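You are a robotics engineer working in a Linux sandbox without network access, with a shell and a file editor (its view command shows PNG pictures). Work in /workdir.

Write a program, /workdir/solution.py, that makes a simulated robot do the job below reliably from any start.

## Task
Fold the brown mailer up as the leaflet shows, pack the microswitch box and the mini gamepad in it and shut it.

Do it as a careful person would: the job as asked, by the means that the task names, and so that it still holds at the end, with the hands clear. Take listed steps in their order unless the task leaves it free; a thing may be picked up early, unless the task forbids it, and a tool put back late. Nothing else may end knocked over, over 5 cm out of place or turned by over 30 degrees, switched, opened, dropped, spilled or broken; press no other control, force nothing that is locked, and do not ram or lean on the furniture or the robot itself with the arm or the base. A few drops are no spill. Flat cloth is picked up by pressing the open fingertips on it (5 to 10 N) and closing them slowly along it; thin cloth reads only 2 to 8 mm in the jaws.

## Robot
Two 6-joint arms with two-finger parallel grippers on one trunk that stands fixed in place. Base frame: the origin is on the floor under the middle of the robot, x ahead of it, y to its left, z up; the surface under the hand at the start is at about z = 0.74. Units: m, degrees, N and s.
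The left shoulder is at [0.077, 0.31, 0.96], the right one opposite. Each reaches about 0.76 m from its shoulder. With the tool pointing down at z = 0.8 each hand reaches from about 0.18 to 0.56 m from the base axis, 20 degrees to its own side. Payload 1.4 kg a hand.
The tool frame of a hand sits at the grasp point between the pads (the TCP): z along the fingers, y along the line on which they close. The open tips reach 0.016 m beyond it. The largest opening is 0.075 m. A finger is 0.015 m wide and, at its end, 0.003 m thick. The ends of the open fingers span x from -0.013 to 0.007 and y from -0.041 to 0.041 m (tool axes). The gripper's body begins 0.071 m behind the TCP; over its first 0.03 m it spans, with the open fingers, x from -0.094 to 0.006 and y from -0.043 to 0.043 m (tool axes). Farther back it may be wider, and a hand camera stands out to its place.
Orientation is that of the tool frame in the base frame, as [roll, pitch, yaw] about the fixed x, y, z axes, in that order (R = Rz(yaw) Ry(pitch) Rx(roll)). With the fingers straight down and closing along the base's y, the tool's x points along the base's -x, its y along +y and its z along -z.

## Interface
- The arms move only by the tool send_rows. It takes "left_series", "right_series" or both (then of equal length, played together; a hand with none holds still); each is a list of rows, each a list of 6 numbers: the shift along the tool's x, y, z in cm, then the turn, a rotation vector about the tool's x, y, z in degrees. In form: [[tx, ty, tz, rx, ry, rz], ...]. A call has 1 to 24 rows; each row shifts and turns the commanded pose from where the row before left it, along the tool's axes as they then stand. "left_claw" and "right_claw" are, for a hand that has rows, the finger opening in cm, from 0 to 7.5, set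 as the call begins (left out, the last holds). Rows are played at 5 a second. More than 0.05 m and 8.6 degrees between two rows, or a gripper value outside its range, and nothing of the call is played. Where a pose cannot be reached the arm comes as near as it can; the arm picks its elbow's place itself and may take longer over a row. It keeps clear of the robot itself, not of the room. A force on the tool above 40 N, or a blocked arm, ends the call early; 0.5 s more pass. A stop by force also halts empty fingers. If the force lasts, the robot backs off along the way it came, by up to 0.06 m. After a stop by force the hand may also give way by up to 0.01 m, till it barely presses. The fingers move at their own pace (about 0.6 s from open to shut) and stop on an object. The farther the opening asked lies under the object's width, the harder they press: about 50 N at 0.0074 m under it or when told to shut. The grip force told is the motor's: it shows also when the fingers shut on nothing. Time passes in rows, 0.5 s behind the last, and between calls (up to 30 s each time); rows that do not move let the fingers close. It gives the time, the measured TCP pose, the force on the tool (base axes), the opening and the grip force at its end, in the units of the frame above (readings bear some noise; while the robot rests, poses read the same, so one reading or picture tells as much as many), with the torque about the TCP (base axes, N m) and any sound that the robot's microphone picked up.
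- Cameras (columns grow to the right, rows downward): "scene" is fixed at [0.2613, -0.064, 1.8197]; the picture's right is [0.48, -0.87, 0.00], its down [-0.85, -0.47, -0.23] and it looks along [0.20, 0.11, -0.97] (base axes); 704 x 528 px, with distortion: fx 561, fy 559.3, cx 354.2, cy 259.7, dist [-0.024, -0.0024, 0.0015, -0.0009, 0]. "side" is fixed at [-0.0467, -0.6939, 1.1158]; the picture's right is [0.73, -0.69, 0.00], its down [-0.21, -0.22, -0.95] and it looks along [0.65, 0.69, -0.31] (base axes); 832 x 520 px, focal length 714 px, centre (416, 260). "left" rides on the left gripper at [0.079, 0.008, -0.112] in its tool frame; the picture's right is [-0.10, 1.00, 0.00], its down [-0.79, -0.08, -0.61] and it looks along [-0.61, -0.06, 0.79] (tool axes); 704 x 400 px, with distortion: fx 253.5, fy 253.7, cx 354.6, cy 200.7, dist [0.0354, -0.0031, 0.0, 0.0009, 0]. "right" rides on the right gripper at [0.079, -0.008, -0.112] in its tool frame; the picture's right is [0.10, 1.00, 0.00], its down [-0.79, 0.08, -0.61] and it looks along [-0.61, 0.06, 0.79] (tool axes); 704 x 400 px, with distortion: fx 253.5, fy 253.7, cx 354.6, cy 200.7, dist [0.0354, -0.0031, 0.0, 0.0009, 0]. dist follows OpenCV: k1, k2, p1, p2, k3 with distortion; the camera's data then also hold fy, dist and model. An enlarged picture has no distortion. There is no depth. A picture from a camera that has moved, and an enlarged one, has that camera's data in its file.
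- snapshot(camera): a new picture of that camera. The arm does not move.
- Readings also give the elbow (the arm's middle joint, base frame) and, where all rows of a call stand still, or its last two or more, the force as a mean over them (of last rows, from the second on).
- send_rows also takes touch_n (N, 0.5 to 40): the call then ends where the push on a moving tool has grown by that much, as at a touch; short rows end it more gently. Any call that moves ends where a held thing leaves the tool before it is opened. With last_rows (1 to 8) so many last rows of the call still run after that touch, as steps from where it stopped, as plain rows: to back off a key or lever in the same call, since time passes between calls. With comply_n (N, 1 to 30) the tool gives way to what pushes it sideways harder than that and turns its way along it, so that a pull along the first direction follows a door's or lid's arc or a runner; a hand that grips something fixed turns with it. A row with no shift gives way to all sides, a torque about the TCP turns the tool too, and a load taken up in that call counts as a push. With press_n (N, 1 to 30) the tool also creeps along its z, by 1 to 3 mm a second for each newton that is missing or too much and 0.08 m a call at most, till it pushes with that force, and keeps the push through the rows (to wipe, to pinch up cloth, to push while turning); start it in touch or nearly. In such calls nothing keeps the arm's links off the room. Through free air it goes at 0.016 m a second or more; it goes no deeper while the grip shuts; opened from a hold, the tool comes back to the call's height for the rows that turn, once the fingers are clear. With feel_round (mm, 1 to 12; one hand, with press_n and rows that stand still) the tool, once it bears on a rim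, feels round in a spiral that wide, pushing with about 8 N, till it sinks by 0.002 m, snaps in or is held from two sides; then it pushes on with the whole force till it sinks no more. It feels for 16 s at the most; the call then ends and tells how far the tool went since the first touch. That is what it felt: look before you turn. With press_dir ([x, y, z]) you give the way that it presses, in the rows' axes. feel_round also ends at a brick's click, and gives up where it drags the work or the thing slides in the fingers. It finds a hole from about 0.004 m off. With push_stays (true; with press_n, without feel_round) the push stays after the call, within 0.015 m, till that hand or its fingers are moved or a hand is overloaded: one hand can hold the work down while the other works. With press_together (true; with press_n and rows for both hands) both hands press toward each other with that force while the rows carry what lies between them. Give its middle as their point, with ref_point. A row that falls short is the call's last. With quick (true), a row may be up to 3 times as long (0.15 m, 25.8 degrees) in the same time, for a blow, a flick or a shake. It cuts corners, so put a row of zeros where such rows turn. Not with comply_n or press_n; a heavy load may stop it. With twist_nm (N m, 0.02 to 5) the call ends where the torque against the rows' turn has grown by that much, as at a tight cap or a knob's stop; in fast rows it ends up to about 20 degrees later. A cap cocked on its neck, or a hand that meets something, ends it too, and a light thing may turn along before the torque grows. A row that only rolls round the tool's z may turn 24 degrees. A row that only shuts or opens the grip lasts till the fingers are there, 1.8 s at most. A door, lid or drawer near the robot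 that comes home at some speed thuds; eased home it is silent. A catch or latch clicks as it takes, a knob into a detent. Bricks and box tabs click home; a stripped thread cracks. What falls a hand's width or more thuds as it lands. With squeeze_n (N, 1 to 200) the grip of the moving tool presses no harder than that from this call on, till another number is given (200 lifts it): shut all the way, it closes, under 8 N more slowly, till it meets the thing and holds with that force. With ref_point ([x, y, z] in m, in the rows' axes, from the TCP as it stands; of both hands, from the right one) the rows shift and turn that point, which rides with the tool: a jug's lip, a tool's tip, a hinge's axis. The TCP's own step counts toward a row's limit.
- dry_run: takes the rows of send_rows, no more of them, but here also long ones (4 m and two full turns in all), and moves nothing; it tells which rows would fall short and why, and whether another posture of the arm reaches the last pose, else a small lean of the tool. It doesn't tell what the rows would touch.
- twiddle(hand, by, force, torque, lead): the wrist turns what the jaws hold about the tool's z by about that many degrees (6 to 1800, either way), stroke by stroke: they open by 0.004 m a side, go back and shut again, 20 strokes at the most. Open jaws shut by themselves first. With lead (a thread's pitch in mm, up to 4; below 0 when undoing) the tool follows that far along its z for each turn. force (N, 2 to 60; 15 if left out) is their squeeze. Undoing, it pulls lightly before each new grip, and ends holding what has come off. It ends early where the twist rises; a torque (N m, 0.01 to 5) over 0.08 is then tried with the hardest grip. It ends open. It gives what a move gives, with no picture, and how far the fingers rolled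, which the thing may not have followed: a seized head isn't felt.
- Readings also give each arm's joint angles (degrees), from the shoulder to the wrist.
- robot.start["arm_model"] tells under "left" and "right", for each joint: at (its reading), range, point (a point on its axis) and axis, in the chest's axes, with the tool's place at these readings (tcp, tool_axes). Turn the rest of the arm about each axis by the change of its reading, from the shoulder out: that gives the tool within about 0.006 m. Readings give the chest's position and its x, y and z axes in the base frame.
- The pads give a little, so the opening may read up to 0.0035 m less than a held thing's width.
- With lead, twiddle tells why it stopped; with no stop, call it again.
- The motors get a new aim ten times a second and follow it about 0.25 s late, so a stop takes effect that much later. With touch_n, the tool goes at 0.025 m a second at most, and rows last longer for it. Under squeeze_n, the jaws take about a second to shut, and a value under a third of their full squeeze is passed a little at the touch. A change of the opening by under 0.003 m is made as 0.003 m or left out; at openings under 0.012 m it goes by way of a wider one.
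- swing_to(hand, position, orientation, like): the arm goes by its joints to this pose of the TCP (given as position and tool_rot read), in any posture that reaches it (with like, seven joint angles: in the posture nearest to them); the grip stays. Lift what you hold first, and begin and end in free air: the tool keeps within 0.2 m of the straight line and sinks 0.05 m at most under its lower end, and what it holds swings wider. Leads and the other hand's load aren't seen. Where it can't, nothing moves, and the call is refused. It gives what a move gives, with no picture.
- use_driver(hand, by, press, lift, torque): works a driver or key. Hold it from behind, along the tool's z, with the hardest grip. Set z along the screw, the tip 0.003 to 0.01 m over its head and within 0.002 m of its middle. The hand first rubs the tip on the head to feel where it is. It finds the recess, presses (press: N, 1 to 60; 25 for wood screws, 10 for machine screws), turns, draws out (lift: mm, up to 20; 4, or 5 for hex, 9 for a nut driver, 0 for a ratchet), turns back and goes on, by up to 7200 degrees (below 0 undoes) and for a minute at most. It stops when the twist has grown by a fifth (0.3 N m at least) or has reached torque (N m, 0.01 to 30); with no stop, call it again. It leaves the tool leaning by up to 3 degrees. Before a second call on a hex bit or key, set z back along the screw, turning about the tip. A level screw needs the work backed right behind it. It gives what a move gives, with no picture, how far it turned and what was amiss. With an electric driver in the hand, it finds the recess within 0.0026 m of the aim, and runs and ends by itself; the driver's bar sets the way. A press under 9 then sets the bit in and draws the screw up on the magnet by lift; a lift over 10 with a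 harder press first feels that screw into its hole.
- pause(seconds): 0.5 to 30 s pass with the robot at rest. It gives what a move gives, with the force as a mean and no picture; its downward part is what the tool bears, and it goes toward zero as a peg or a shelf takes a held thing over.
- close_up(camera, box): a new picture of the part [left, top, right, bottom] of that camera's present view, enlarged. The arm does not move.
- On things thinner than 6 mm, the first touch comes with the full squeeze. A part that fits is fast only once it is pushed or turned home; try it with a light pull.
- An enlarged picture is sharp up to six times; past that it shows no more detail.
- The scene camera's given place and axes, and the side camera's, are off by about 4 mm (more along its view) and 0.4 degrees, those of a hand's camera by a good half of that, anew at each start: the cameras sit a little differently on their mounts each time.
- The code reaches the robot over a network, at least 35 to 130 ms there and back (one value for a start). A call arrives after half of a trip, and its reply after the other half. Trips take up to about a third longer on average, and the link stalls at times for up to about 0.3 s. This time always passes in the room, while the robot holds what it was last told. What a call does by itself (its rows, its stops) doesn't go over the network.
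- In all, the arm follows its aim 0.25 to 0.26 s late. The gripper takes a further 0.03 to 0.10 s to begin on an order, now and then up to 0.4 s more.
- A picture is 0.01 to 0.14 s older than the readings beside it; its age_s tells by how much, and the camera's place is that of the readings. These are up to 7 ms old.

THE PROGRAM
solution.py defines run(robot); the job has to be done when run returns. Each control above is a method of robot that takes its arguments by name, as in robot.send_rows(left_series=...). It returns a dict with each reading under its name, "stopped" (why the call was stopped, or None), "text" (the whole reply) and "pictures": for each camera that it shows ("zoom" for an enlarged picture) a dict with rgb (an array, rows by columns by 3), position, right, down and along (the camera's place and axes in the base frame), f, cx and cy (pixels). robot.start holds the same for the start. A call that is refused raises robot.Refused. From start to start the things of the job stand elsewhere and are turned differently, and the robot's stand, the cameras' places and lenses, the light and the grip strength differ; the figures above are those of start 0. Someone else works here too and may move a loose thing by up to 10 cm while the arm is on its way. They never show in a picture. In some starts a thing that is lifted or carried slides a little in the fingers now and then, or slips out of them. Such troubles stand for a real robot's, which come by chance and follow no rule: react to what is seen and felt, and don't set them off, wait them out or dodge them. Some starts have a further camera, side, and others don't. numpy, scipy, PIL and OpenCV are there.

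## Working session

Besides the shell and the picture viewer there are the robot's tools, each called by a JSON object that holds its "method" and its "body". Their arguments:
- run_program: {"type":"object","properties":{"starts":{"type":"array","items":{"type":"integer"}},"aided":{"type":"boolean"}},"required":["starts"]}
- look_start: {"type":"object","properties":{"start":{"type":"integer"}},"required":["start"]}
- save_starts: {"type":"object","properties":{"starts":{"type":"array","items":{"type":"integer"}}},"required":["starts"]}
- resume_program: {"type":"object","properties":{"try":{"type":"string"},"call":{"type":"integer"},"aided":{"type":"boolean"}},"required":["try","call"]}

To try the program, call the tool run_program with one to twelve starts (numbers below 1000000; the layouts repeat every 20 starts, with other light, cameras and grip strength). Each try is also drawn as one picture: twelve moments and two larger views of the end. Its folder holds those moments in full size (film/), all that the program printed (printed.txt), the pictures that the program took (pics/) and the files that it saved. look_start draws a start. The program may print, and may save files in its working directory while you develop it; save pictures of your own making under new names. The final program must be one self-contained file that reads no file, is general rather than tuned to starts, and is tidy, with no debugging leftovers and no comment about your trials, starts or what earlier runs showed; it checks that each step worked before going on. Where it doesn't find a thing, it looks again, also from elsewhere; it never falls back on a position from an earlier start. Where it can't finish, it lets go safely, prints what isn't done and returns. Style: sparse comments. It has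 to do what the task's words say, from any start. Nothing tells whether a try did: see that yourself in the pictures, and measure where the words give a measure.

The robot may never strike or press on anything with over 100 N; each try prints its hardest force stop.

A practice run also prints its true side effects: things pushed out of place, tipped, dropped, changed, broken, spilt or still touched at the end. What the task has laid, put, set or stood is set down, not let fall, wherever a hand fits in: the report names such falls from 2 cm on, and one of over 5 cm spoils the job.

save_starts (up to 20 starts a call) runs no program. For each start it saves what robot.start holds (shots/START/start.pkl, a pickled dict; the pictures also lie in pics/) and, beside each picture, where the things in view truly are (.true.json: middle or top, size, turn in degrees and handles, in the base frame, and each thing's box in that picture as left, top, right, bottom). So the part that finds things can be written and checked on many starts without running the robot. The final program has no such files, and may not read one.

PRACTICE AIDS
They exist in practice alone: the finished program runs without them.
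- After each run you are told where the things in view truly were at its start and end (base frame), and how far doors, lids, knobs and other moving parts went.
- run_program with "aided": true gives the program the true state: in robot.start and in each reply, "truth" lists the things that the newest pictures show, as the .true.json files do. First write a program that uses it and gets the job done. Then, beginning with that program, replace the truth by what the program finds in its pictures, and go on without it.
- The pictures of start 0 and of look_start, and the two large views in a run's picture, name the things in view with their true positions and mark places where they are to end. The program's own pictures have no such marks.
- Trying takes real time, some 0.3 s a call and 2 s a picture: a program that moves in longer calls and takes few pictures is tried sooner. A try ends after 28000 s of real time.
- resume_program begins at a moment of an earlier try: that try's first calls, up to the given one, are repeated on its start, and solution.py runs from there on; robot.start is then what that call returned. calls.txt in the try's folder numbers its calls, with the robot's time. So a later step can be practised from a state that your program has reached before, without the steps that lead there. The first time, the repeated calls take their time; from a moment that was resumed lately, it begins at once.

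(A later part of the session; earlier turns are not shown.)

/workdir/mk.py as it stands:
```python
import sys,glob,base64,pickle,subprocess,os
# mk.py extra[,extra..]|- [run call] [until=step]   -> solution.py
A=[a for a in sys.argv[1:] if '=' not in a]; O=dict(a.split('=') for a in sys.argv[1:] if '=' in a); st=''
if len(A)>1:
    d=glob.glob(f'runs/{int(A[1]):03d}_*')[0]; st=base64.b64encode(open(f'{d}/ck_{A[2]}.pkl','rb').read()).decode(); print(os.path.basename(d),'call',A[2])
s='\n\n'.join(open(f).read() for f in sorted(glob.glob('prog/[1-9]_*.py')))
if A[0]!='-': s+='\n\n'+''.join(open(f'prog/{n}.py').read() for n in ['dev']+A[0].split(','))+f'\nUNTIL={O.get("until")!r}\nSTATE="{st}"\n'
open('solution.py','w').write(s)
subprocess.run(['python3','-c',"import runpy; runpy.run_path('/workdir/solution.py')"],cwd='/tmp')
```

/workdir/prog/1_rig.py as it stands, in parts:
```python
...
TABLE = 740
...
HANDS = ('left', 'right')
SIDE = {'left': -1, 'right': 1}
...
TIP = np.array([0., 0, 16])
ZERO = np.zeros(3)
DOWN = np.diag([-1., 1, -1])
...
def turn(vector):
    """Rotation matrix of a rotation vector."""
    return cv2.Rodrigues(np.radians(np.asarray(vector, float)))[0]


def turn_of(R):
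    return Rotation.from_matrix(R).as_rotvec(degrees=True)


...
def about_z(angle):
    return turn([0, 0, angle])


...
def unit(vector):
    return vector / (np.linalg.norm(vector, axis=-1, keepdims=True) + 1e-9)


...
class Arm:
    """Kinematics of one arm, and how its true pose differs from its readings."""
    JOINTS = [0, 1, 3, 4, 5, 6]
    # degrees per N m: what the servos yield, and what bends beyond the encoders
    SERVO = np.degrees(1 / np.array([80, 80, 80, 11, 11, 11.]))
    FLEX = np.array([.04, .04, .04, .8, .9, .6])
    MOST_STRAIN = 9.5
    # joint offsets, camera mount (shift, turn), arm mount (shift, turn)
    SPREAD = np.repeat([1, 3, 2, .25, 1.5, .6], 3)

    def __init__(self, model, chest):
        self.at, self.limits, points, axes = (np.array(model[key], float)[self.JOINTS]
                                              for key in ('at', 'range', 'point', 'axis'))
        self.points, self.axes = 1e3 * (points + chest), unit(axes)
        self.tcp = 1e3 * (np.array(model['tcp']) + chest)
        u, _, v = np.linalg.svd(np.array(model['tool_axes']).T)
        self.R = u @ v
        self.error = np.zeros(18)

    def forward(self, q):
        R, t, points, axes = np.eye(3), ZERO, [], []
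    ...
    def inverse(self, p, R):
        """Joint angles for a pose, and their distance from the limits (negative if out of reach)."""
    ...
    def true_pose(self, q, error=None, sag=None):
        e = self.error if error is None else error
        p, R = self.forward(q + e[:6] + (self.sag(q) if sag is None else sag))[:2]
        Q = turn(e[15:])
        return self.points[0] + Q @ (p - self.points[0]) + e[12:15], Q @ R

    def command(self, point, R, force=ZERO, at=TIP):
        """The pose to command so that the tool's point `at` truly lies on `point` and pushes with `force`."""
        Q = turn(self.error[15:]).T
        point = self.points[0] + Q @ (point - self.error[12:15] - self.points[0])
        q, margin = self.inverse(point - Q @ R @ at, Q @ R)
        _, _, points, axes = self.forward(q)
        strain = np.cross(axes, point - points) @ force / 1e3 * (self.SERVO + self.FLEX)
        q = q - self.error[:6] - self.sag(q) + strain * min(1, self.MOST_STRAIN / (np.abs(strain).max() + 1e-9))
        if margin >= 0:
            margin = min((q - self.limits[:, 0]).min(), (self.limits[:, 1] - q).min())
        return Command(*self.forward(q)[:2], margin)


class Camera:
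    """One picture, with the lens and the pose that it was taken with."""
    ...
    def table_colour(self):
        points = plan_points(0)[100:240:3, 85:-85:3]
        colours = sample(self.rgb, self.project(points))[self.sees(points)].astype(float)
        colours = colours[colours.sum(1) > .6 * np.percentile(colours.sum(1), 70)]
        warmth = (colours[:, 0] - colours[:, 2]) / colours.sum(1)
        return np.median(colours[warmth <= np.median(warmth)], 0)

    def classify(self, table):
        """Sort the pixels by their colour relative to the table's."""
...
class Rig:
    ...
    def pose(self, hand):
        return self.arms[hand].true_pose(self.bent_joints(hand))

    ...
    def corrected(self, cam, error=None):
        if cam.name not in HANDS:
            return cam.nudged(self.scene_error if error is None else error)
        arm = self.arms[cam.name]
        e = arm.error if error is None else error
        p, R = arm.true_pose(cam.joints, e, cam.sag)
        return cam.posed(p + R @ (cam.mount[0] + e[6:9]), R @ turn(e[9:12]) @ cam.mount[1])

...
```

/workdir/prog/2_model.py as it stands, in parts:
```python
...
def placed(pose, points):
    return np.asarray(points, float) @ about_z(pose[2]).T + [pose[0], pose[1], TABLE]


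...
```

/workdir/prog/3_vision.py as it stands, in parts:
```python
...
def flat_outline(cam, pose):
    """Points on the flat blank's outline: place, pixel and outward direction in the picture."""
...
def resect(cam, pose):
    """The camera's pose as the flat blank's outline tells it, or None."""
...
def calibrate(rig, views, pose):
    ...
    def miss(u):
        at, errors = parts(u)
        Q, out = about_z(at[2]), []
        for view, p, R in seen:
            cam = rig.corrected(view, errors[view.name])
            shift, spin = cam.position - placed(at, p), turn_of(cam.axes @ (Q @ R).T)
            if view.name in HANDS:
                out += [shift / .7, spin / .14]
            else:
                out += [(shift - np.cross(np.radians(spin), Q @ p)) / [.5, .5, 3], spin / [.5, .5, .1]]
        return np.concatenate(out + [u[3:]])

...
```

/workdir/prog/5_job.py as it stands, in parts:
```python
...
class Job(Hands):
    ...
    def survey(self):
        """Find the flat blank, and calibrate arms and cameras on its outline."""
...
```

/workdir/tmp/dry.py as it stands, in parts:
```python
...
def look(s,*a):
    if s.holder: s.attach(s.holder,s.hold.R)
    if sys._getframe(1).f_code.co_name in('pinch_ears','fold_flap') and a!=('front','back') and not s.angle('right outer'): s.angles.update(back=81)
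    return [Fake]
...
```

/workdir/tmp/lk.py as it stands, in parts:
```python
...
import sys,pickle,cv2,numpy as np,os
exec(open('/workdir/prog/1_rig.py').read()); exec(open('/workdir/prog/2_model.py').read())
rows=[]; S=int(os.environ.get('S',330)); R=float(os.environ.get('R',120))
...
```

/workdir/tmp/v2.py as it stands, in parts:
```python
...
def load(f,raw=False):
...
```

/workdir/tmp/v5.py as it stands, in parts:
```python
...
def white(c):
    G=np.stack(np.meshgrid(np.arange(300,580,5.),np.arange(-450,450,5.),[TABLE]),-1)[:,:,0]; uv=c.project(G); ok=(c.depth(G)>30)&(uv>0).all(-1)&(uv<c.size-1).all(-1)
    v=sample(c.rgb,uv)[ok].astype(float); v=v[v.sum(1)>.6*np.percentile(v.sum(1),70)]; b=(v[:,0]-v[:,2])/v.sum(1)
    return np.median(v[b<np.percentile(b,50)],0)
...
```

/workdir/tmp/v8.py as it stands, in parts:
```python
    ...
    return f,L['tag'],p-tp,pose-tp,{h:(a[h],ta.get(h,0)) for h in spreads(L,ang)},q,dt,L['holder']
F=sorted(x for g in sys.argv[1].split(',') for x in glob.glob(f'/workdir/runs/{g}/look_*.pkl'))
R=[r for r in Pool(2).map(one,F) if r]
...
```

View /workdir/runs/089_start53/film.png

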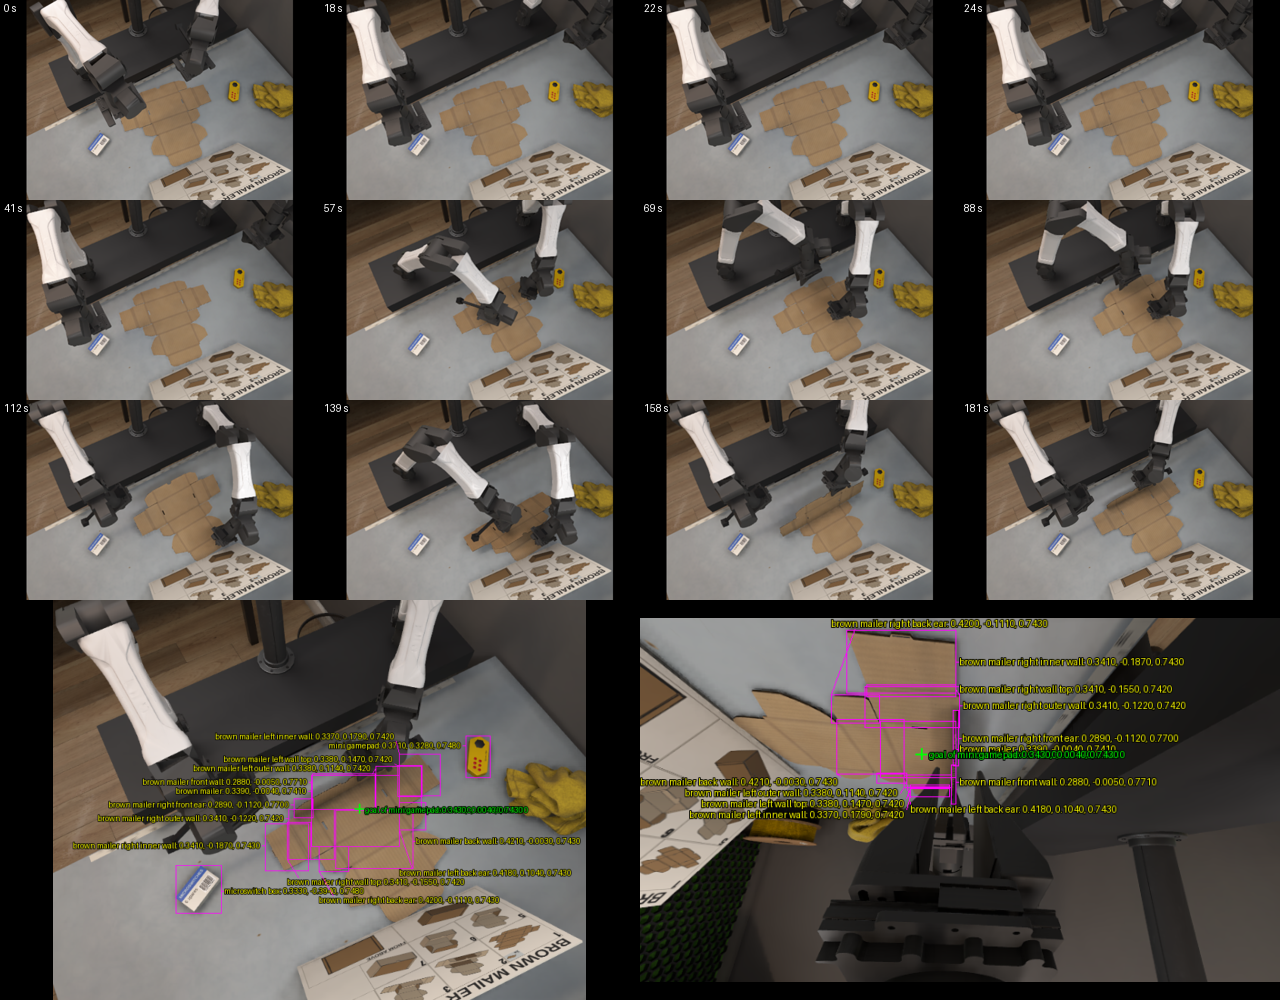

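```bash
cd /workdir
cat > prog/x.py <<'E'
_cal=calibrate
def calibrate(rig,views,pose):
    D=[dict(c.__dict__,brown=0,light=0,yellow=0,blue=0,card=0,dark=0,rgb=cv2.imencode('.jpg',c.rgb,[1,97])[1]) for c in views]
    pickle.dump(dict(cams=D,pose=pose,true=rig.robot.pose(),white=rig.table_colours,model=rig.robot.start['arm_model'],chest=rig.robot.start['chest position']),open('survey.pkl','wb'))
    return _cal(rig,views,pose)
def steps(job): return [('survey',job.survey)]
E
python3 mk.py aided,x; grep -h leaflet -A8 shots/13/*scene*.true.json | head -30; python3 - <<'E'
import json,glob
for k in range(20):
    f=glob.glob(f'/workdir/shots/{k}/**/*.true.json',recursive=True); T={}
    for g in f:
        j=json.load(open(g)); j=j if isinstance(j,list) else j.get('things',j)
        for t in j: T[t['name']]=t
    l=T.get('mailer leaflet',{}); print(k,l.get('centre'),l.get('size'),l.get('tilt'),l.get('yaw'),[ (n[:6],T[n]['centre'][:2]) for n in('mini gamepad','microswitch box') if n in T])
E
```

```text
0 None None None None [('mini g', [0.504, 0.319]), ('micros', [0.491, -0.357])]
1 None None None None [('mini g', [0.57, 0.373]), ('micros', [0.471, -0.23])]
2 None None None None [('mini g', [0.39, 0.297]), ('micros', [0.338, -0.325])]
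3 None None None None [('mini g', [0.382, 0.214]), ('micros', [0.301, -0.399])]
4 None None None None [('mini g', [0.413, 0.273]), ('micros', [0.398, -0.352])]
5 None None None None [('mini g', [0.527, 0.427]), ('micros', [0.41, -0.213])]
6 None None None None [('mini g', [0.468, 0.37]), ('micros', [0.353, -0.224])]
7 None None None None [('mini g', [0.439, 0.347]), ('micros', [0.514, -0.332])]
8 None None None None [('mini g', [0.441, 0.358]), ('micros', [0.442, -0.288])]
9 None None None None [('mini g', [0.375, 0.24]), ('micros', [0.362, -0.394])]
10 None None None None [('mini g', [0.394, 0.476]), ('micros', [0.419, -0.221])]
11 None None None None [('mini g', [0.423, 0.423]), ('micros', [0.38, -0.229])]
12 None None None None [('mini g', [0.562, 0.469]), ('micros', [0.465, -0.208])]
13 None None None None [('mini g', [0.415, 0.263]), ('micros', [0.333, -0.394])]
14 None None None None [('mini g', [0.379, 0.268]), ('micros', [0.343, -0.359])]
15 None None None None [('mini g', [0.331, 0.37]), ('micros', [0.385, -0.27])]
16 None None None None [('mini g', [0.397, 0.33]), ('micros', [0.331, -0.367])]
17 None None None None [('mini g', [0.424, 0.278]), ('micros', [0.41, -0.338])]
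18 None None None None [('mini g', [0.524, 0.317]), ('micros', [0.416, -0.368])]
19 None None None None [('mini g', [0.364, 0.342]), ('micros', [0.31, -0.268])]grep: shots/13/*scene*.true.json: No such file or directory
```

{"method": "run_program", "body": {"starts": [51], "aided": true}}

```text
start 51: the program ran to its end; ended at 17 s after 19 calls; force stops 0; side effects: none; picture: runs/090_start51/film.png
truly, at the start (base frame, m): brown mailer middle [0.324, 0.062, 0.741], turned -123.0 degrees; microswitch box middle [0.38, -0.229, 0.748], turned -105.0 degrees; brown mailer inside top [0.327, 0.06, 0.743], turned -123.0 degrees; mini gamepad middle [0.423, 0.423, 0.748], turned 11.0 degrees; brown mailer right back ear middle [0.333, -0.071, 0.741], turned to 0.0 degrees (shut 90.0, open 0.0); brown mailer right lid wing middle [0.406, -0.107, 0.741], turned to 0.0 degrees (shut 90.0, open 0.0); brown mailer right outer wall middle [0.26, -0.037, 0.741], turned to -0.0 degrees (shut 90.0, open 0.0); brown mailer right wall top middle [0.242, -0.065, 0.741], turned to -0.0 degrees (shut 90.0, open 0.0); brown mailer right inner wall middle [0.225, -0.091, 0.741], turned to -0.0 degrees (shut 90.0, open 0.0); brown mailer back wall middle [0.392, 0.019, 0.741], turned to -0.0 degrees (shut 90.0, open 0.0); brown mailer lid middle [0.459, -0.024, 0.741], turned to -0.0 degrees (shut 90.0, open 0.0); brown mailer right front ear middle [0.199, 0.015, 0.741], turned to -0.0 degrees (shut 90.0, open 0.0); brown mailer left front ear middle [0.315, 0.196, 0.741], turned to -0.0 degrees (shut 90.0, open 0.0); brown mailer tuck flap middle [0.522, -0.065, 0.741], turned to -0.0 degrees (shut 90.0, open 0.0); brown mailer front wall middle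 [0.256, 0.106, 0.741], turned to 0.0 degrees (shut 90.0, open 0.0); brown mailer left wall top middle [0.405, 0.189, 0.741], turned to -0.0 degrees (shut 90.0, open 0.0)
truly, at the end (base frame, m): brown mailer middle [0.324, 0.062, 0.741], turned -123.0 degrees; microswitch box middle [0.38, -0.229, 0.748], turned -105.0 degrees; brown mailer inside top [0.327, 0.06, 0.743], turned -123.0 degrees; mini gamepad middle [0.423, 0.423, 0.748], turned 11.0 degrees; brown mailer left front ear middle [0.315, 0.196, 0.741], turned to -0.0 degrees (shut 90.0, open 0.0); brown mailer left inner wall middle [0.422, 0.216, 0.741], turned to -0.0 degrees (shut 90.0, open 0.0); brown mailer left wall top middle [0.405, 0.189, 0.741], turned to -0.0 degrees (shut 90.0, open 0.0); brown mailer left outer wall middle [0.387, 0.162, 0.741], turned to -0.0 degrees (shut 90.0, open 0.0); brown mailer front wall middle [0.256, 0.106, 0.741], turned to 0.0 degrees (shut 90.0, open 0.0); brown mailer right lid wing middle [0.406, -0.107, 0.741], turned to 0.0 degrees (shut 90.0, open 0.0); brown mailer right inner wall middle [0.225, -0.091, 0.741], turned to -0.0 degrees (shut 90.0, open 0.0); brown mailer right back ear middle [0.333, -0.071, 0.741], turned to 0.0 degrees (shut 90.0, open 0.0); brown mailer left back ear middle [0.449, 0.11, 0.741], turned to 0.0 degrees (shut 90.0, open 0.0); brown mailer right wall top middle [0.242, -0.065, 0.741], turned to -0.0 degrees (shut 90.0, open 0.0); brown mailer right outer wall middle [0.26, -0.037, 0.741], turned to -0.0 degrees (shut 90.0, open 0.0); brown mailer back wall middle [0.392, 0.019, 0.741], turned to -0.0 degrees (shut 90.0, open 0.0)
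truly, parts that move: brown mailer right back ear turns from 90 (shut) to 0 (open) degrees: 0 at the start, 0 to 0 on the way, 0 at the end; brown mailer right lid wing turns from 90 (shut) to 0 (open) degrees: 0 at the start, 0 to 0 on the way, 0 at the end; brown mailer right outer wall turns from 90 (shut) to 0 (open) degrees: -0 at the start, -0 to -0 on the way, -0 at the end; brown mailer right wall top turns from 90 (shut) to 0 (open) degrees: -0 at the start, -0 to -0 on the way, -0 at the end; brown mailer right inner wall turns from 90 (shut) to 0 (open) degrees: -0 at the start, -0 to -0 on the way, -0 at the end; brown mailer back wall turns from 90 (shut) to 0 (open) degrees: -0 at the start, -0 to -0 on the way, -0 at the end; brown mailer lid turns from 90 (shut) to 0 (open) degrees: -0 at the start, -0 to -0 on the way, -0 at the end; brown mailer right front ear turns from 90 (shut) to 0 (open) degrees: -0 at the start, -0 to -0 on the way, -0 at the end
```

```bash
cd /workdir && cat > tmp/c51.py <<'E'
import pickle,glob,sys,os
os.chdir('/tmp')
for f in sorted(glob.glob('/workdir/prog/[1-3]_*.py')): exec(open(f).read())
np.set_printoptions(precision=1,suppress=True,linewidth=200)
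log=print
D=pickle.load(open('/workdir/runs/090_start51/survey.pkl','rb'))
class R(Rig):
    def __init__(s):
        s.arms={h:Arm(D['model'][h],np.array(D['chest'])) for h in HANDS}; s.scene_error=np.zeros(6)
rig=R(); views=[]
for d in D['cams']:
    c=Camera.__new__(Camera); c.__dict__.update(d); c.rgb=cv2.imdecode(c.rgb,1); c.classify(D['white'][c.name]); views.append(c)
print(D['pose'],D['true'])
if __name__=='__main__':
    ims=[]
    for v in views:
        c0=rig.corrected(v); c=resect(c0,D['true'])
        print(v.name,None if c is None else (c.position-c0.position,turn_of(c.axes@c0.axes.T)))
        c=resect(c0,D['pose']); im=v.rgb[...,::-1].copy()
        if c is not None:
            for u in flat_outline(c,D['pose'])[1]: cv2.circle(im,tuple(np.round(u).astype(int)),1,(0,0,255),-1)
        ims.append(cv2.resize(im,(470,267)))
    print(calibrate(rig,views,D['pose']),rig.scene_error)
    rig=R(); print(calibrate(rig,views,D['true']),rig.scene_error,rig.arms['left'].error,rig.arms['right'].error)
    ims.append(ims[0]*0); cv2.imwrite('/workdir/tmp/a.png',np.vstack([np.hstack(ims[i:i+3]) for i in range(0,12,3)]))
E
python3 tmp/c51.py
```

```text
[ 324.   54. -123.] [ 324.    62.  -122.5]
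scene (array([ 0. , -7.1, -3.4]), array([0.8, 0.1, 0.4]))
left (array([-12.8,   0.5,  -6.8]), array([-4. , -5.2,  0.5]))
right (array([1. , 0.1, 1.8]), array([ 0.2,  2.4, -3.8]))
left None
right (array([1.2, 2. , 1.2]), array([ 1.7,  3.1, -2.9]))
left (array([-8.4,  5.6, -3.1]), array([-2. , -6.6,  0.7]))
right (array([-2.6,  1.3,  0.9]), array([ 1.6,  4.1, -2.9]))
left (array([-9.9,  4.9,  7.6]), array([-2.5, -6.1,  0.4]))
right (array([ -1.4, -10.2,  -4.8]), array([ 0.8,  3.3, -3.6]))
left (array([-13.8,  -0.3,  11.2]), array([-4.2, -4.5, -0.4]))
right (array([  3.6, -13.2,  -9.3]), array([ 0.6,  2.6, -3.1]))
calib 10 11 [ 331.6   52.5 -125.3] [2.2 0.7 1.5 1.5 1.6 2.2 1.4 3.5 1.3 1.6]
[ 331.6   52.5 -125.3] [ 1.8 -4.  -1.6 -0.2 -0.2 -2.4]
calib 10 11 [ 331.6   52.5 -125.3] [2.2 0.7 1.5 1.5 1.5 2.2 1.3 3.4 1.3 1.6]
[ 331.6   52.5 -125.3] [ 1.8 -4.  -1.6 -0.2 -0.2 -2.4] [ 1.  -1.   0.7 -5.4 -2.4 -0.9  0.7  1.1 -3.1  0.1 -0.1 -0.  -2.7  1.1 -0.4 -0.1 -0.3 -0.3] [-2.4  0.6  0.4  1.7 -0.8  3.4  2.2  0.3  0.6 -0.2 -0.   0.   2.2 -0.5 -0.6  0.1 -0.6 -0.6]
```

```bash
cd /workdir && cat > tmp/c52.py <<'E'
exec(open('/workdir/tmp/c51.py').read().split("if __name__")[0])
pose=D['true']; Q, origin = about_z(pose[2]), placed(pose, ZERO)
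seen = [(view, (cam.position - origin) @ Q, Q.T @ cam.axes) for view, cam in ((view, resect(rig.corrected(view), pose)) for view in views) if cam]
spreads = {'left': Arm.SPREAD, 'right': Arm.SPREAD, 'scene': np.repeat([4, .4], 3)}
def parts(u):
    shift, *errors = np.split(u, [3, 21, 39])
    return pose + shift * [10, 10, 1], {name: e * spread for e, (name, spread) in zip(errors, spreads.items())}
def miss(u,fix=0,quad=False):
    at, errors = parts(u)
    Q, out = about_z(at[2]), []
    for view, p, R in seen:
        cam = rig.corrected(view, errors[view.name])
        shift, spin = cam.position - placed(at, p), turn_of(cam.axes @ (Q @ R).T)
        if view.name in HANDS: out += [shift / .7, spin / .14]
        else: out += [(shift - np.cross(np.radians(spin), Q @ p)) / [.5, .5, 3], spin / [.5, .5, .1]]
    out=np.concatenate(out)
    if quad: out=np.sign(out)*np.sqrt(8*(np.sqrt(1+out**2/4)-1))
    return np.r_[out,u[3:],u[:3]*fix]
for fix,quad in ((0,0),(100,0),(0,1),(100,1)):
    fit=least_squares(miss,np.zeros(45),loss='linear' if quad else 'soft_l1',f_scale=2,args=(fix,quad)); p,e=parts(fit.x)
    print(fix,quad,'cost',fit.cost,p,np.linalg.norm(fit.fun[:6*len(seen)].reshape(-1,6),axis=1)); [print('   ',k,v) for k,v in e.items()]
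    if fix and not quad: print(fit.fun[:6*len(seen)].reshape(-1,6))
E
python3 tmp/c52.py
```

```text
[ 324.   54. -123.] [ 324.    62.  -122.5]
0 0 cost 37.36197619796525 [ 331.6   52.5 -125.3] [2.2 0.7 1.5 1.5 1.5 2.2 1.3 3.4 1.3 1.6]
    left [ 1.  -1.   0.7 -5.4 -2.4 -0.9  0.7  1.1 -3.1  0.1 -0.1 -0.  -2.7  1.1 -0.4 -0.1 -0.3 -0.3]
    right [-2.4  0.6  0.4  1.7 -0.8  3.4  2.2  0.3  0.6 -0.2 -0.   0.   2.2 -0.5 -0.6  0.1 -0.6 -0.6]
    scene [ 1.8 -4.  -1.6 -0.2 -0.2 -2.4]
100 0 cost 60.90562354714938 [ 324.    62.  -122.5] [0.9 0.6 1.6 1.4 1.7 2.7 1.3 3.4 1.6 2. ]
    left [ -0.8  -0.8   0.7  -5.4  -2.5  -0.6   0.8   0.9  -2.8   0.1  -0.1  -0.  -21.6  -0.6  -0.3   0.1  -0.5   0.3]
    right [-0.4  0.5  0.3  1.7 -0.8  3.1  2.   0.2  0.5 -0.2 -0.   0.  11.3 -2.3 -0.6  0.2 -0.4 -0.1]
    scene [-0.4  0.5 -2.1  0.4  0.   0.3]
[[ 0.  -0.   0.4 -0.8 -0.  -0.2]
 [-0.6  0.1  0.2  0.1  0.1 -0.2]
 [ 0.1 -0.1 -0.2  1.4 -0.5  0.6]
 [ 0.4  0.2  0.5 -0.4  1.1  0.1]
 [ 1.3 -0.7  0.5  0.6 -0.1 -0.1]
 [-0.9 -2.  -0.1 -1.2 -0.7 -0.8]
 [ 0.4 -0.6 -0.5 -0.9  0.4  0.2]
 [-1.4  2.6 -1.4  0.1 -0.6  0.7]
 [ 0.   1.5 -0.1  0.4 -0.3  0.1]
 [ 0.5  0.3  1.4 -0.1  0.8 -1. ]]
0 1 cost 45.41709805518699 [ 331.1   54.8 -124.8] [2.2 0.7 1.5 1.6 1.7 2.5 1.4 3.1 1.8 1.6]
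    left [ 0.7 -1.2  1.1 -5.4 -2.3 -0.9  0.8  1.  -3.4  0.1 -0.1 -0.  -3.4  1.  -0.6 -0.1 -0.4 -0.2]
    right [-1.9  0.7  0.   1.8 -0.8  3.4  2.1  0.2  0.9 -0.2 -0.   0.   3.2 -0.6 -0.6  0.1 -0.5 -0.7]
    scene [ 1.7 -2.8 -1.6 -0.1 -0.2 -1.8]
100 1 cost 98.99265634711543 [ 324.    62.  -122.5] [0.9 1.1 1.9 2.1 3.5 3.8 2.6 3.5 5.6 2.6]
    left [-0.7 -2.3  3.6 -6.4 -2.3 -0.3  1.9 -0.6 -5.6  0.1 -0.1  0.  -8.8 -1.7 -1.  -0.1 -1.   0.2]
    right [-0.5  0.7 -0.7  2.1 -0.8  3.   1.7 -0.1  1.3 -0.3 -0.   0.   7.  -2.5 -0.7  0.1 -0.1 -0.2]
    scene [-0.4  0.6 -2.1  0.4  0.   0.3]
```

```bash
cd /workdir && ls runs/082_start22 runs/082_start22/pics | head -50; ls tmp/*.py | tr '\n' ' '; grep -l 082 tmp/*.py
```

```text
runs/082_start22:
calls.txt
ck_21.pkl
film
film.png
log.txt
look_004.pkl
look_020.pkl
pics
printed.txt
solution.py

runs/082_start22/pics:
000_left.json
000_left.png
000_right.json
000_right.png
000_scene.json
000_scene.png
000_side.json
000_side.png
002_scene.json
002_scene.png
003_left.json
003_left.png
004_right.json
004_right.png
005_zoom.json
005_zoom.png
007_left.json
007_left.png
008_right.json
008_right.png
010_left.json
010_left.png
011_right.json
011_right.png
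014_left.json
014_left.png
015_right.json
015_right.png
017_left.json
017_left.png
018_right.json
018_right.png
020_left.json
020_left.png
021_right.json
021_right.png
tmp/3_old.py tmp/c1.py tmp/c51.py tmp/c52.py tmp/cal.py tmp/cal2.py tmp/ck.py tmp/clr.py tmp/dry.py tmp/geo.py tmp/geo2.py tmp/ikt.py tmp/lk.py tmp/looks.py tmp/m.py tmp/opt.py tmp/r1.py tmp/r2.py tmp/reach.py tmp/rect.py tmp/rect2.py tmp/st.py tmp/t.py tmp/top.py tmp/v0.py tmp/v1.py tmp/v10.py tmp/v2.py tmp/v3.py tmp/v4.py tmp/v5.py tmp/v6.py tmp/v7.py tmp/v8.py tmp/v9.py tmp/v10.py
tmp/v4.py
tmp/v5.py
tmp/v6.py
tmp/v7.py
```

```bash
cd /workdir && cat > tmp/c53.py <<'E'
import pickle,glob,sys,os
os.chdir('/tmp')
for f in sorted(glob.glob('/workdir/prog/[1-3]_*.py')): exec(open(f).read())
np.set_printoptions(precision=1,suppress=True,linewidth=200)
log=print
S=pickle.load(open('/workdir/runs/090_start51/survey.pkl','rb'))
def load(f):
    D=pickle.load(open(f,'rb')); views=[]
    for d in D['cams']:
        c=Camera.__new__(Camera); c.__dict__.update(d); c.rgb=cv2.imdecode(c.rgb,1); views.append(c)
    return D,views
D,v=load('/workdir/runs/082_start22/look_020.pkl'); print(D.keys(),D['tag'],[c.name for c in v],v[1].__dict__.keys())
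for k in (0,7,13):
    m=pickle.load(open(f'/workdir/shots/{k}/start.pkl','rb'))['arm_model']['left']; print(np.array(m['point'])[[0,1,3,4,5,6]].round(4).tolist(),m['at'],m['tcp'])
E
python3 tmp/c53.py; cat runs/082_start22/calls.txt | cut -c1-200 | head -12
```

```text
dict_keys(['cams', 'tag', 'prior', 'true', 'T', 'shift', 'holder']) survey ['scene', 'left', 'right', 'left', 'right', 'left', 'right', 'left', 'right', 'left', 'right'] dict_keys(['name', 'rgb', 'position', 'axes', 'focal', 'centre', 'dist', 'size', 'brown', 'light', 'mount', 'joints', 'sag'])
[[0.06, 0.3, -0.0409], [0.0774, 0.3098, 0.0], [0.1753, 0.3653, 0.2388], [0.3946, 0.4897, 0.2321], [0.4297, 0.5097, 0.1586], [0.3954, 0.491, 0.1228]] [-29.56, 25.22, 0.0, 80.07, 74.03, 91.06, -29.35] [0.3516, 0.4937, -0.0082]
[[0.06, 0.3, -0.0409], [0.0771, 0.3104, 0.0], [0.0938, 0.3207, 0.2633], [0.3088, 0.4524, 0.2555], [0.3429, 0.4734, 0.1818], [0.3091, 0.4535, 0.1462]] [-31.5, 4.28, 0.0, 101.25, 74.07, 91.16, -31.36] [0.2645, 0.4561, 0.0154]
[[0.06, 0.3, -0.0409], [0.0748, 0.2866, 0.0], [0.1202, 0.2454, 0.2568], [0.3055, 0.0775, 0.2893], [0.335, 0.0508, 0.2154], [0.3056, 0.077, 0.18]] [42.19, 13.41, 0.0, 82.95, 83.43, 89.62, 41.99] [0.2614, 0.0762, 0.0491]
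1 2.4 s send_rows
2 2.5 s snapshot
3 2.5 s snapshot
4 2.6 s snapshot
5 2.6 s close_up
6 4.4 s send_rows
7 4.5 s snapshot
8 4.5 s snapshot
9 6.3 s send_rows
10 6.3 s snapshot
11 6.4 s snapshot
12 8.4 s send_rows
```

```bash
cd /workdir && cat > tmp/c53.py <<'E'
import pickle,glob,sys,os
os.chdir('/tmp')
for f in sorted(glob.glob('/workdir/prog/[1-3]_*.py')): exec(open(f).read())
np.set_printoptions(precision=1,suppress=True,linewidth=220)
log=print
S=pickle.load(open('/workdir/runs/090_start51/survey.pkl','rb'))
class R(Rig):
    def __init__(s):
        s.arms={h:Arm(S['model'][h],np.array(S['chest'])) for h in HANDS}; s.scene_error=np.zeros(6)
rig=R()
if not os.path.exists('/workdir/tmp/seen.pkl'):
    ALL=[]
    for f in [sorted(glob.glob(d+'/look_*.pkl'))[-1] for d in sorted(glob.glob('/workdir/runs/082_*'))]+['/workdir/runs/090_start51/survey.pkl']:
        D=pickle.load(open(f,'rb')); views=[]; white={}
        for d in D['cams']:
            c=Camera.__new__(Camera); c.__dict__.update(d); c.rgb=cv2.imdecode(c.rgb,1)
            c.classify(white.setdefault(c.name,c.table_colour())); views.append(c)
        pose=D['true'] if len(D['true'])==3 else D['true'][0]; Q, origin = about_z(pose[2]), placed(pose, ZERO)
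        seen = [({k:v for k,v in view.__dict__.items() if np.size(v[0] if k=='mount' else v)<100}, (cam.position - origin) @ Q, Q.T @ cam.axes) for view, cam in ((view, resect(rig.corrected(view), pose)) for view in views) if cam]
        ALL.append((f.split('/')[-2],pose,seen))
    pickle.dump(ALL,open('/workdir/tmp/seen.pkl','wb'))
ALL=pickle.load(open('/workdir/tmp/seen.pkl','rb'))
def cam_of(d): c=Camera.__new__(Camera); c.__dict__.update(d); return c
def solve(pose,seen,SP,fix):
    spreads = {'left': SP, 'right': SP, 'scene': np.repeat([4, .4], 3)}; seen=[(cam_of(d),p,R) for d,p,R in seen]
    def parts(u):
        shift, *errors = np.split(u, [3, 21, 39])
        return pose + shift * [10, 10, 1], {name: e * spread for e, (name, spread) in zip(errors, spreads.items())}
    def miss(u):
        at, errors = parts(u); Q, out = about_z(at[2]), []
        for view, p, R in seen:
            cam = rig.corrected(view, errors[view.name])
            shift, spin = cam.position - placed(at, p), turn_of(cam.axes @ (Q @ R).T)
            if view.name in HANDS: out += [shift / .7, spin / .14]
            else: out += [(shift - np.cross(np.radians(spin), Q @ p)) / [.5, .5, 3], spin / [.5, .5, .1]]
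        return np.concatenate(out+[u[3:],u[:3]*fix])
    fit=least_squares(miss,np.zeros(45),loss='soft_l1',f_scale=2); return fit,*parts(fit.x)
if __name__=='__main__':
    SP=np.repeat([2, 3, 2, .25, 10, .6], 3); E=[]
    for n,pose,seen in ALL:
        fit,p,e=solve(pose,seen,SP,100); print(n[-2:],len(seen),'%.0f'%fit.cost,e['scene']); print('   ',e['left']); print('   ',e['right']); E+=[e['left'],e['right']]
    print(np.mean(E,0)); print(np.std(E,0))
E
python3 tmp/c53.py
```

```text
22 10 25 [-1.4  1.7  0.1  0.1  0.3 -0.3]
    [-0.1  1.1 -0.4  1.8 -0.2  2.8  5.4  1.  -0.4 -0.   0.2 -0.   7.5  4.4  0.5  0.1 -0.8  0. ]
    [-0.1  0.5 -1.1  2.1 -0.5 -0.   1.8  1.6  1.5 -0.1 -0.1 -0.1  4.2 -0.4 -4.9 -0.2 -0.4 -0. ]
23 11 29 [ 1.3 -0.4 -6.4  0.2  0.1  0.3]
    [-0.   0.8 -1.   0.1  1.1 -2.9  1.7  0.   0.   0.2  0.   0.  -5.3 -2.5  0.6 -0.1 -0.4  0. ]
    [-0.1  0.1  0.1  2.8 -0.5  1.8  4.2  1.  -2.1 -0.1 -0.1 -0.  12.3 -2.1 -3.3  0.2 -0.5 -0. ]
24 11 23 [-0.1 -0.7  0.1 -0.2  0.1 -0.3]
    [ 0.1  0.3 -0.   0.4 -0.1 -0.2 -0.2 -2.2 -0.6 -0.2 -0.   0.1  4.5  1.5 -1.9  0.  -0.7 -0. ]
    [-0.6  0.2  0.   1.8 -1.5 -3.4 -1.5 -0.2  1.3 -0.2 -0.1 -0.   6.7  0.7 -4.7  0.1 -0.8 -0. ]
25 11 20 [ 1.1  0.8 -0.9  0.4  0.  -0.1]
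    [ 0.6 -0.   0.  -1.3  3.3 -3.1 -0.8  0.4 -0.1  0.1 -0.2  0.  -4.3 -6.5  3.6 -0.5 -0.1 -0.1]
    [ 0.2 -0.3 -0.7  1.5  1.5 -2.9  3.1  1.5 -0.5 -0.2  0.  -0.1  1.9  3.3 -7.4  0.1 -0.3  0. ]
26 11 24 [ 0.9 -0.3  1.8 -0.1 -0.1 -0. ]
    [-0.1 -0.   0.1 -2.1 -0.2 -1.   5.5  2.6 -0.6  0.2 -0.1 -0.1 -7.   0.6  3.5 -0.1 -0.3  0. ]
    [ 0.6  0.9 -0.6  3.   1.8 -0.3  0.6 -0.5 -0.7 -0.3  0.   0.   8.8  1.  -7.9  0.2 -1.2  0.1]
29 11 18 [ 1.5  1.7  3.3  0.3 -0.1  0.1]
    [-0.3  0.3 -0.4 -1.2  0.5 -1.1  0.6  0.1 -0.3 -0.2  0.   0.  -8.5 -2.1 -0.  -0.1 -0.5  0. ]
    [ 0.1  0.1 -0.1  1.6 -0.7 -4.1  2.5 -0.2  0.1 -0.1 -0.1 -0.   6.7 -1.1 -4.   0.1 -0.6  0. ]
33 11 17 [-0.2 -0.8 -1.4 -0.2  0.3 -0.2]
    [-0.4  0.3 -0.6  0.4 -0.9 -0.6  0.9 -0.1  0.2  0.   0.   0.  -2.3  2.9 -0.   0.1 -0.3  0. ]
    [  0.2   0.2  -0.4  -2.3   1.4  -1.    4.9  -1.9  -0.5  -0.   -0.2   0.  -11.6   0.8   0.    0.   -0.3   0. ]
35 11 21 [ 0.6  0.1 -0.6  0.1  0.1  0.4]
    [-0.3  0.4  0.7  1.5 -0.1 -1.8  0.6 -0.5  2.  -0.  -0.2  0.  10.1 -3.2  0.7 -0.2 -0.7  0. ]
    [-0.3  0.1 -0.8 -1.1 -0.8  1.6  1.1  1.9  0.9  0.1  0.  -0.  -9.7 -3.3 -4.3  0.2 -0.2 -0. ]
51 10 21 [-0.4  0.5 -2.1  0.4  0.   0.3]
    [ -1.1  -0.4  -0.1  -5.2  -2.5  -0.6   0.5   0.9  -1.4   0.1  -0.1  -0.  -25.1  -0.    0.9   0.1  -0.3   0.1]
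    [-0.3  0.5  0.5  1.7 -0.8  3.4  2.2  0.4  0.  -0.2 -0.   0.  13.3 -3.3 -1.6  0.2 -0.7 -0. ]
[-0.1  0.3 -0.3  0.3  0.  -0.7  1.8  0.3 -0.1 -0.  -0.  -0.   0.1 -0.5 -1.7  0.  -0.5  0. ]
[0.4 0.4 0.5 2.1 1.3 2.1 2.  1.2 1.  0.2 0.1 0.  9.8 2.7 3.3 0.2 0.3 0. ]
```

```bash
cd /workdir && cat > tmp/c54.py <<'E'
exec(open('/workdir/tmp/c53.py').read().split("if __name__")[0])
SP=np.repeat([2, 3, 2, .25, 12, .8], 3); F=[solve(pose,seen,SP,100)[2] for n,pose,seen in ALL]
for x,y,z in ((400,100,780),(400,310,780),(350,310,850),(450,310,850),(300,310,780),(400,200,900)):
    E=[]
    for e in F:
        for h,s in SIDE.items():
            a=rig.arms[h]; q,m=a.inverse(np.array([x,-s*y,z]),DOWN); E.append((a.true_pose(q,e[h])[0]-a.forward(q)[0])*[1,s,1])
    print(x,y,z,np.mean(E,0),np.std(E,0))
E
python3 tmp/c54.py
```

```text
400 100 780 [ 2.1 -1.2  0.4] [1.6 4.2 1.8]
400 310 780 [ 2.1 -1.1  0.7] [1.2 1.3 1.6]
350 310 850 [ 1.8 -1.1  1. ] [1.2 1.2 1.6]
450 310 850 [ 1.2 -1.3  0.7] [1.3 1.2 1.4]
300 310 780 [ 2.9 -0.9  0.7] [1.2 1.4 1.8]
400 200 900 [ 1.2 -1.2  1. ] [1.5 2.1 1.5]
```

```bash
cd /workdir && python3 - <<'E'
p='prog/1_rig.py'; s=open(p).read()
s=s.replace("SPREAD = np.repeat([1, 3, 2, .25, 1.5, .6], 3)","SPREAD = np.repeat([.8, 3, 2, .25, 15, .6], 3)")
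s=s.replace("""        self.error = np.zeros(18)
""","""        self.error = np.zeros(18)
        self.home = self.inverse(np.array([400, self.points[0, 1], 800]), DOWN)[0]
""")
s=s.replace("""    def command(self, point, R, force=ZERO, at=TIP):""","""    def home_miss(self, error):
        \"\"\"How far from its reading these errors put the hand in the middle of its range, where it is off by little.\"\"\"
        return self.true_pose(self.home, error)[0] - self.forward(self.home)[0]

    def command(self, point, R, force=ZERO, at=TIP):""")
open(p,'w').write(s)
p='prog/3_vision.py'; s=open(p).read()
s=s.replace("return np.concatenate(out + [u[3:]])","return np.concatenate(out + [u[3:]] + [rig.arms[h].home_miss(errors[h]) / 2 for h in HANDS])")
open(p,'w').write(s)
E
sed -i 's/return np.concatenate(out+\[u\[3:\],u\[:3\]\*fix\])/return np.concatenate(out+[u[3:],u[:3]*fix]+[rig.arms[h].home_miss(errors[h])\/2 for h in HANDS])/' tmp/c53.py
cat > tmp/c54.py <<'E'
exec(open('/workdir/tmp/c53.py').read().split("if __name__")[0])
for n,pose,seen in ALL:
    fit,p,e=solve(pose,seen,Arm.SPREAD,0); print(n,'%.0f'%fit.cost,p-pose,e['scene'],np.linalg.norm(fit.fun[:6*len(seen)].reshape(-1,6),axis=1))
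E
python3 tmp/c54.py
```

```text
082_start22 27 [-2.1 -1.6  0.1] [-2.   1.1  0.3  0.   0.3 -0.1] [0.6 1.4 2.8 1.9 3.  2.5 1.9 1.5 2.5 1.3]
082_start23 30 [-1.7 -0.8 -0.2] [ 0.8 -0.3 -6.3  0.2  0.1  0.1] [1.2 2.1 1.1 3.  2.2 2.1 2.1 3.2 1.6 2.6 1.1]
082_start24 23 [-2.5 -0.1  0.3] [-0.5 -1.1  0.4 -0.2  0.1 -0. ] [0.2 1.7 1.5 1.9 3.1 2.2 1.5 2.4 2.  2.1 1.2]
082_start25 22 [-2.6  0.7  0.1] [ 0.3  1.  -1.   0.4  0.1 -0.1] [0.8 1.6 1.1 1.5 1.5 1.1 0.7 1.1 3.7 1.1 2.5]
082_start26 26 [-2.3 -0.5  0. ] [ 0.1 -0.6  2.  -0.2  0.  -0. ] [0.5 1.5 3.1 1.8 2.7 1.  1.1 1.2 2.2 0.8 1.9]
082_start29 18 [-2.  -0.2 -0.3] [ 1.   1.5  3.2  0.2 -0.  -0.1] [0.9 2.3 1.7 2.5 2.1 0.5 1.2 0.8 1.7 1.7 1.2]
082_start33 19 [-1.1 -0.1 -0. ] [-0.5 -0.8 -1.3 -0.2  0.3 -0.3] [0.4 1.7 0.9 2.7 1.2 1.4 1.2 1.9 1.2 1.7 1.3]
082_start35 21 [-0.9  1.  -0.1] [ 0.4  0.3 -0.7  0.1  0.1  0.2] [0.7 1.5 1.3 2.7 2.8 1.8 1.5 1.7 1.4 1.6 1.8]
090_start51 20 [-1.6 -0.1 -0.4] [-0.9  0.3 -2.2  0.3  0.1 -0. ] [1.  0.7 1.3 1.6 1.4 2.  1.5 3.3 0.5 1.6]
```

```bash
cd /workdir && cat > tmp/r3.py <<'E'
exec(open('/workdir/tmp/c53.py').read().split("if __name__")[0])
a=rig.arms['left']
for xy in ((562,469),(570,373),(527,427),(394,476),(620,470),(640,370),(600,540),(394,576),(260,370),(240,300)):
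    out=[]
    d=np.subtract(xy,a.points[0,:2])
    for z in (4,40,70,110):
        out.append([round(max(a.command(np.array([*xy,TABLE+z]),turn(np.cross([0,0,-1],[*unit(d),0])*lean)@about_z(123+f)@DOWN).margin for f in (0,180))) for lean in (0,8,16,30)])
    print(xy,round(np.linalg.norm(d)),out)
print(a.limits)
E
python3 tmp/r3.py
```

```text
(562, 469) 530 [[18, 35, 47, 47], [15, 29, 47, 47], [8, 23, 43, 47], [-10, 18, 35, 47]]
(570, 373) 515 [[8, 37, 54, 57], [8, 31, 49, 57], [8, 26, 44, 57], [8, 17, 36, 57]]
(527, 427) 484 [[29, 46, 51, 51], [23, 40, 51, 51], [18, 35, 51, 51], [15, 27, 43, 51]]
(394, 476) 378 [[40, 40, 40, 36], [40, 40, 40, 37], [39, 40, 40, 39], [31, 40, 40, 41]]
(620, 470) 585 [[-41, -5, 31, 48], [-40, -9, 25, 48], [-38, -15, 16, 48], [-39, -22, 16, 48]]
(640, 370) 584 [[-33, 6, 20, 58], [-32, 6, 6, 58], [-30, -6, 6, 58], [-34, -15, 6, 52]]
(600, 540) 591 [[-51, -18, 30, 41], [-51, -21, 24, 41], [-48, -26, 23, 41], [-48, -32, 19, 41]]
(394, 576) 433 [[40, 41, 41, 41], [36, 41, 41, 41], [31, 41, 41, 41], [25, 37, 41, 41]]
(260, 370) 212 [[29, 21, 13, -6], [32, 24, 16, 2], [35, 27, 19, 6], [39, 33, 26, 13]]
(240, 300) 180 [[25, 17, 9, -46], [27, 20, 12, -7], [30, 23, 16, 4], [36, 30, 23, 12]]
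[[-148.  173.]
 [ -88.  118.]
 [   2.  175.]
 [ -88.   88.]
 [   2.  178.]
 [-118.  118.]]
```

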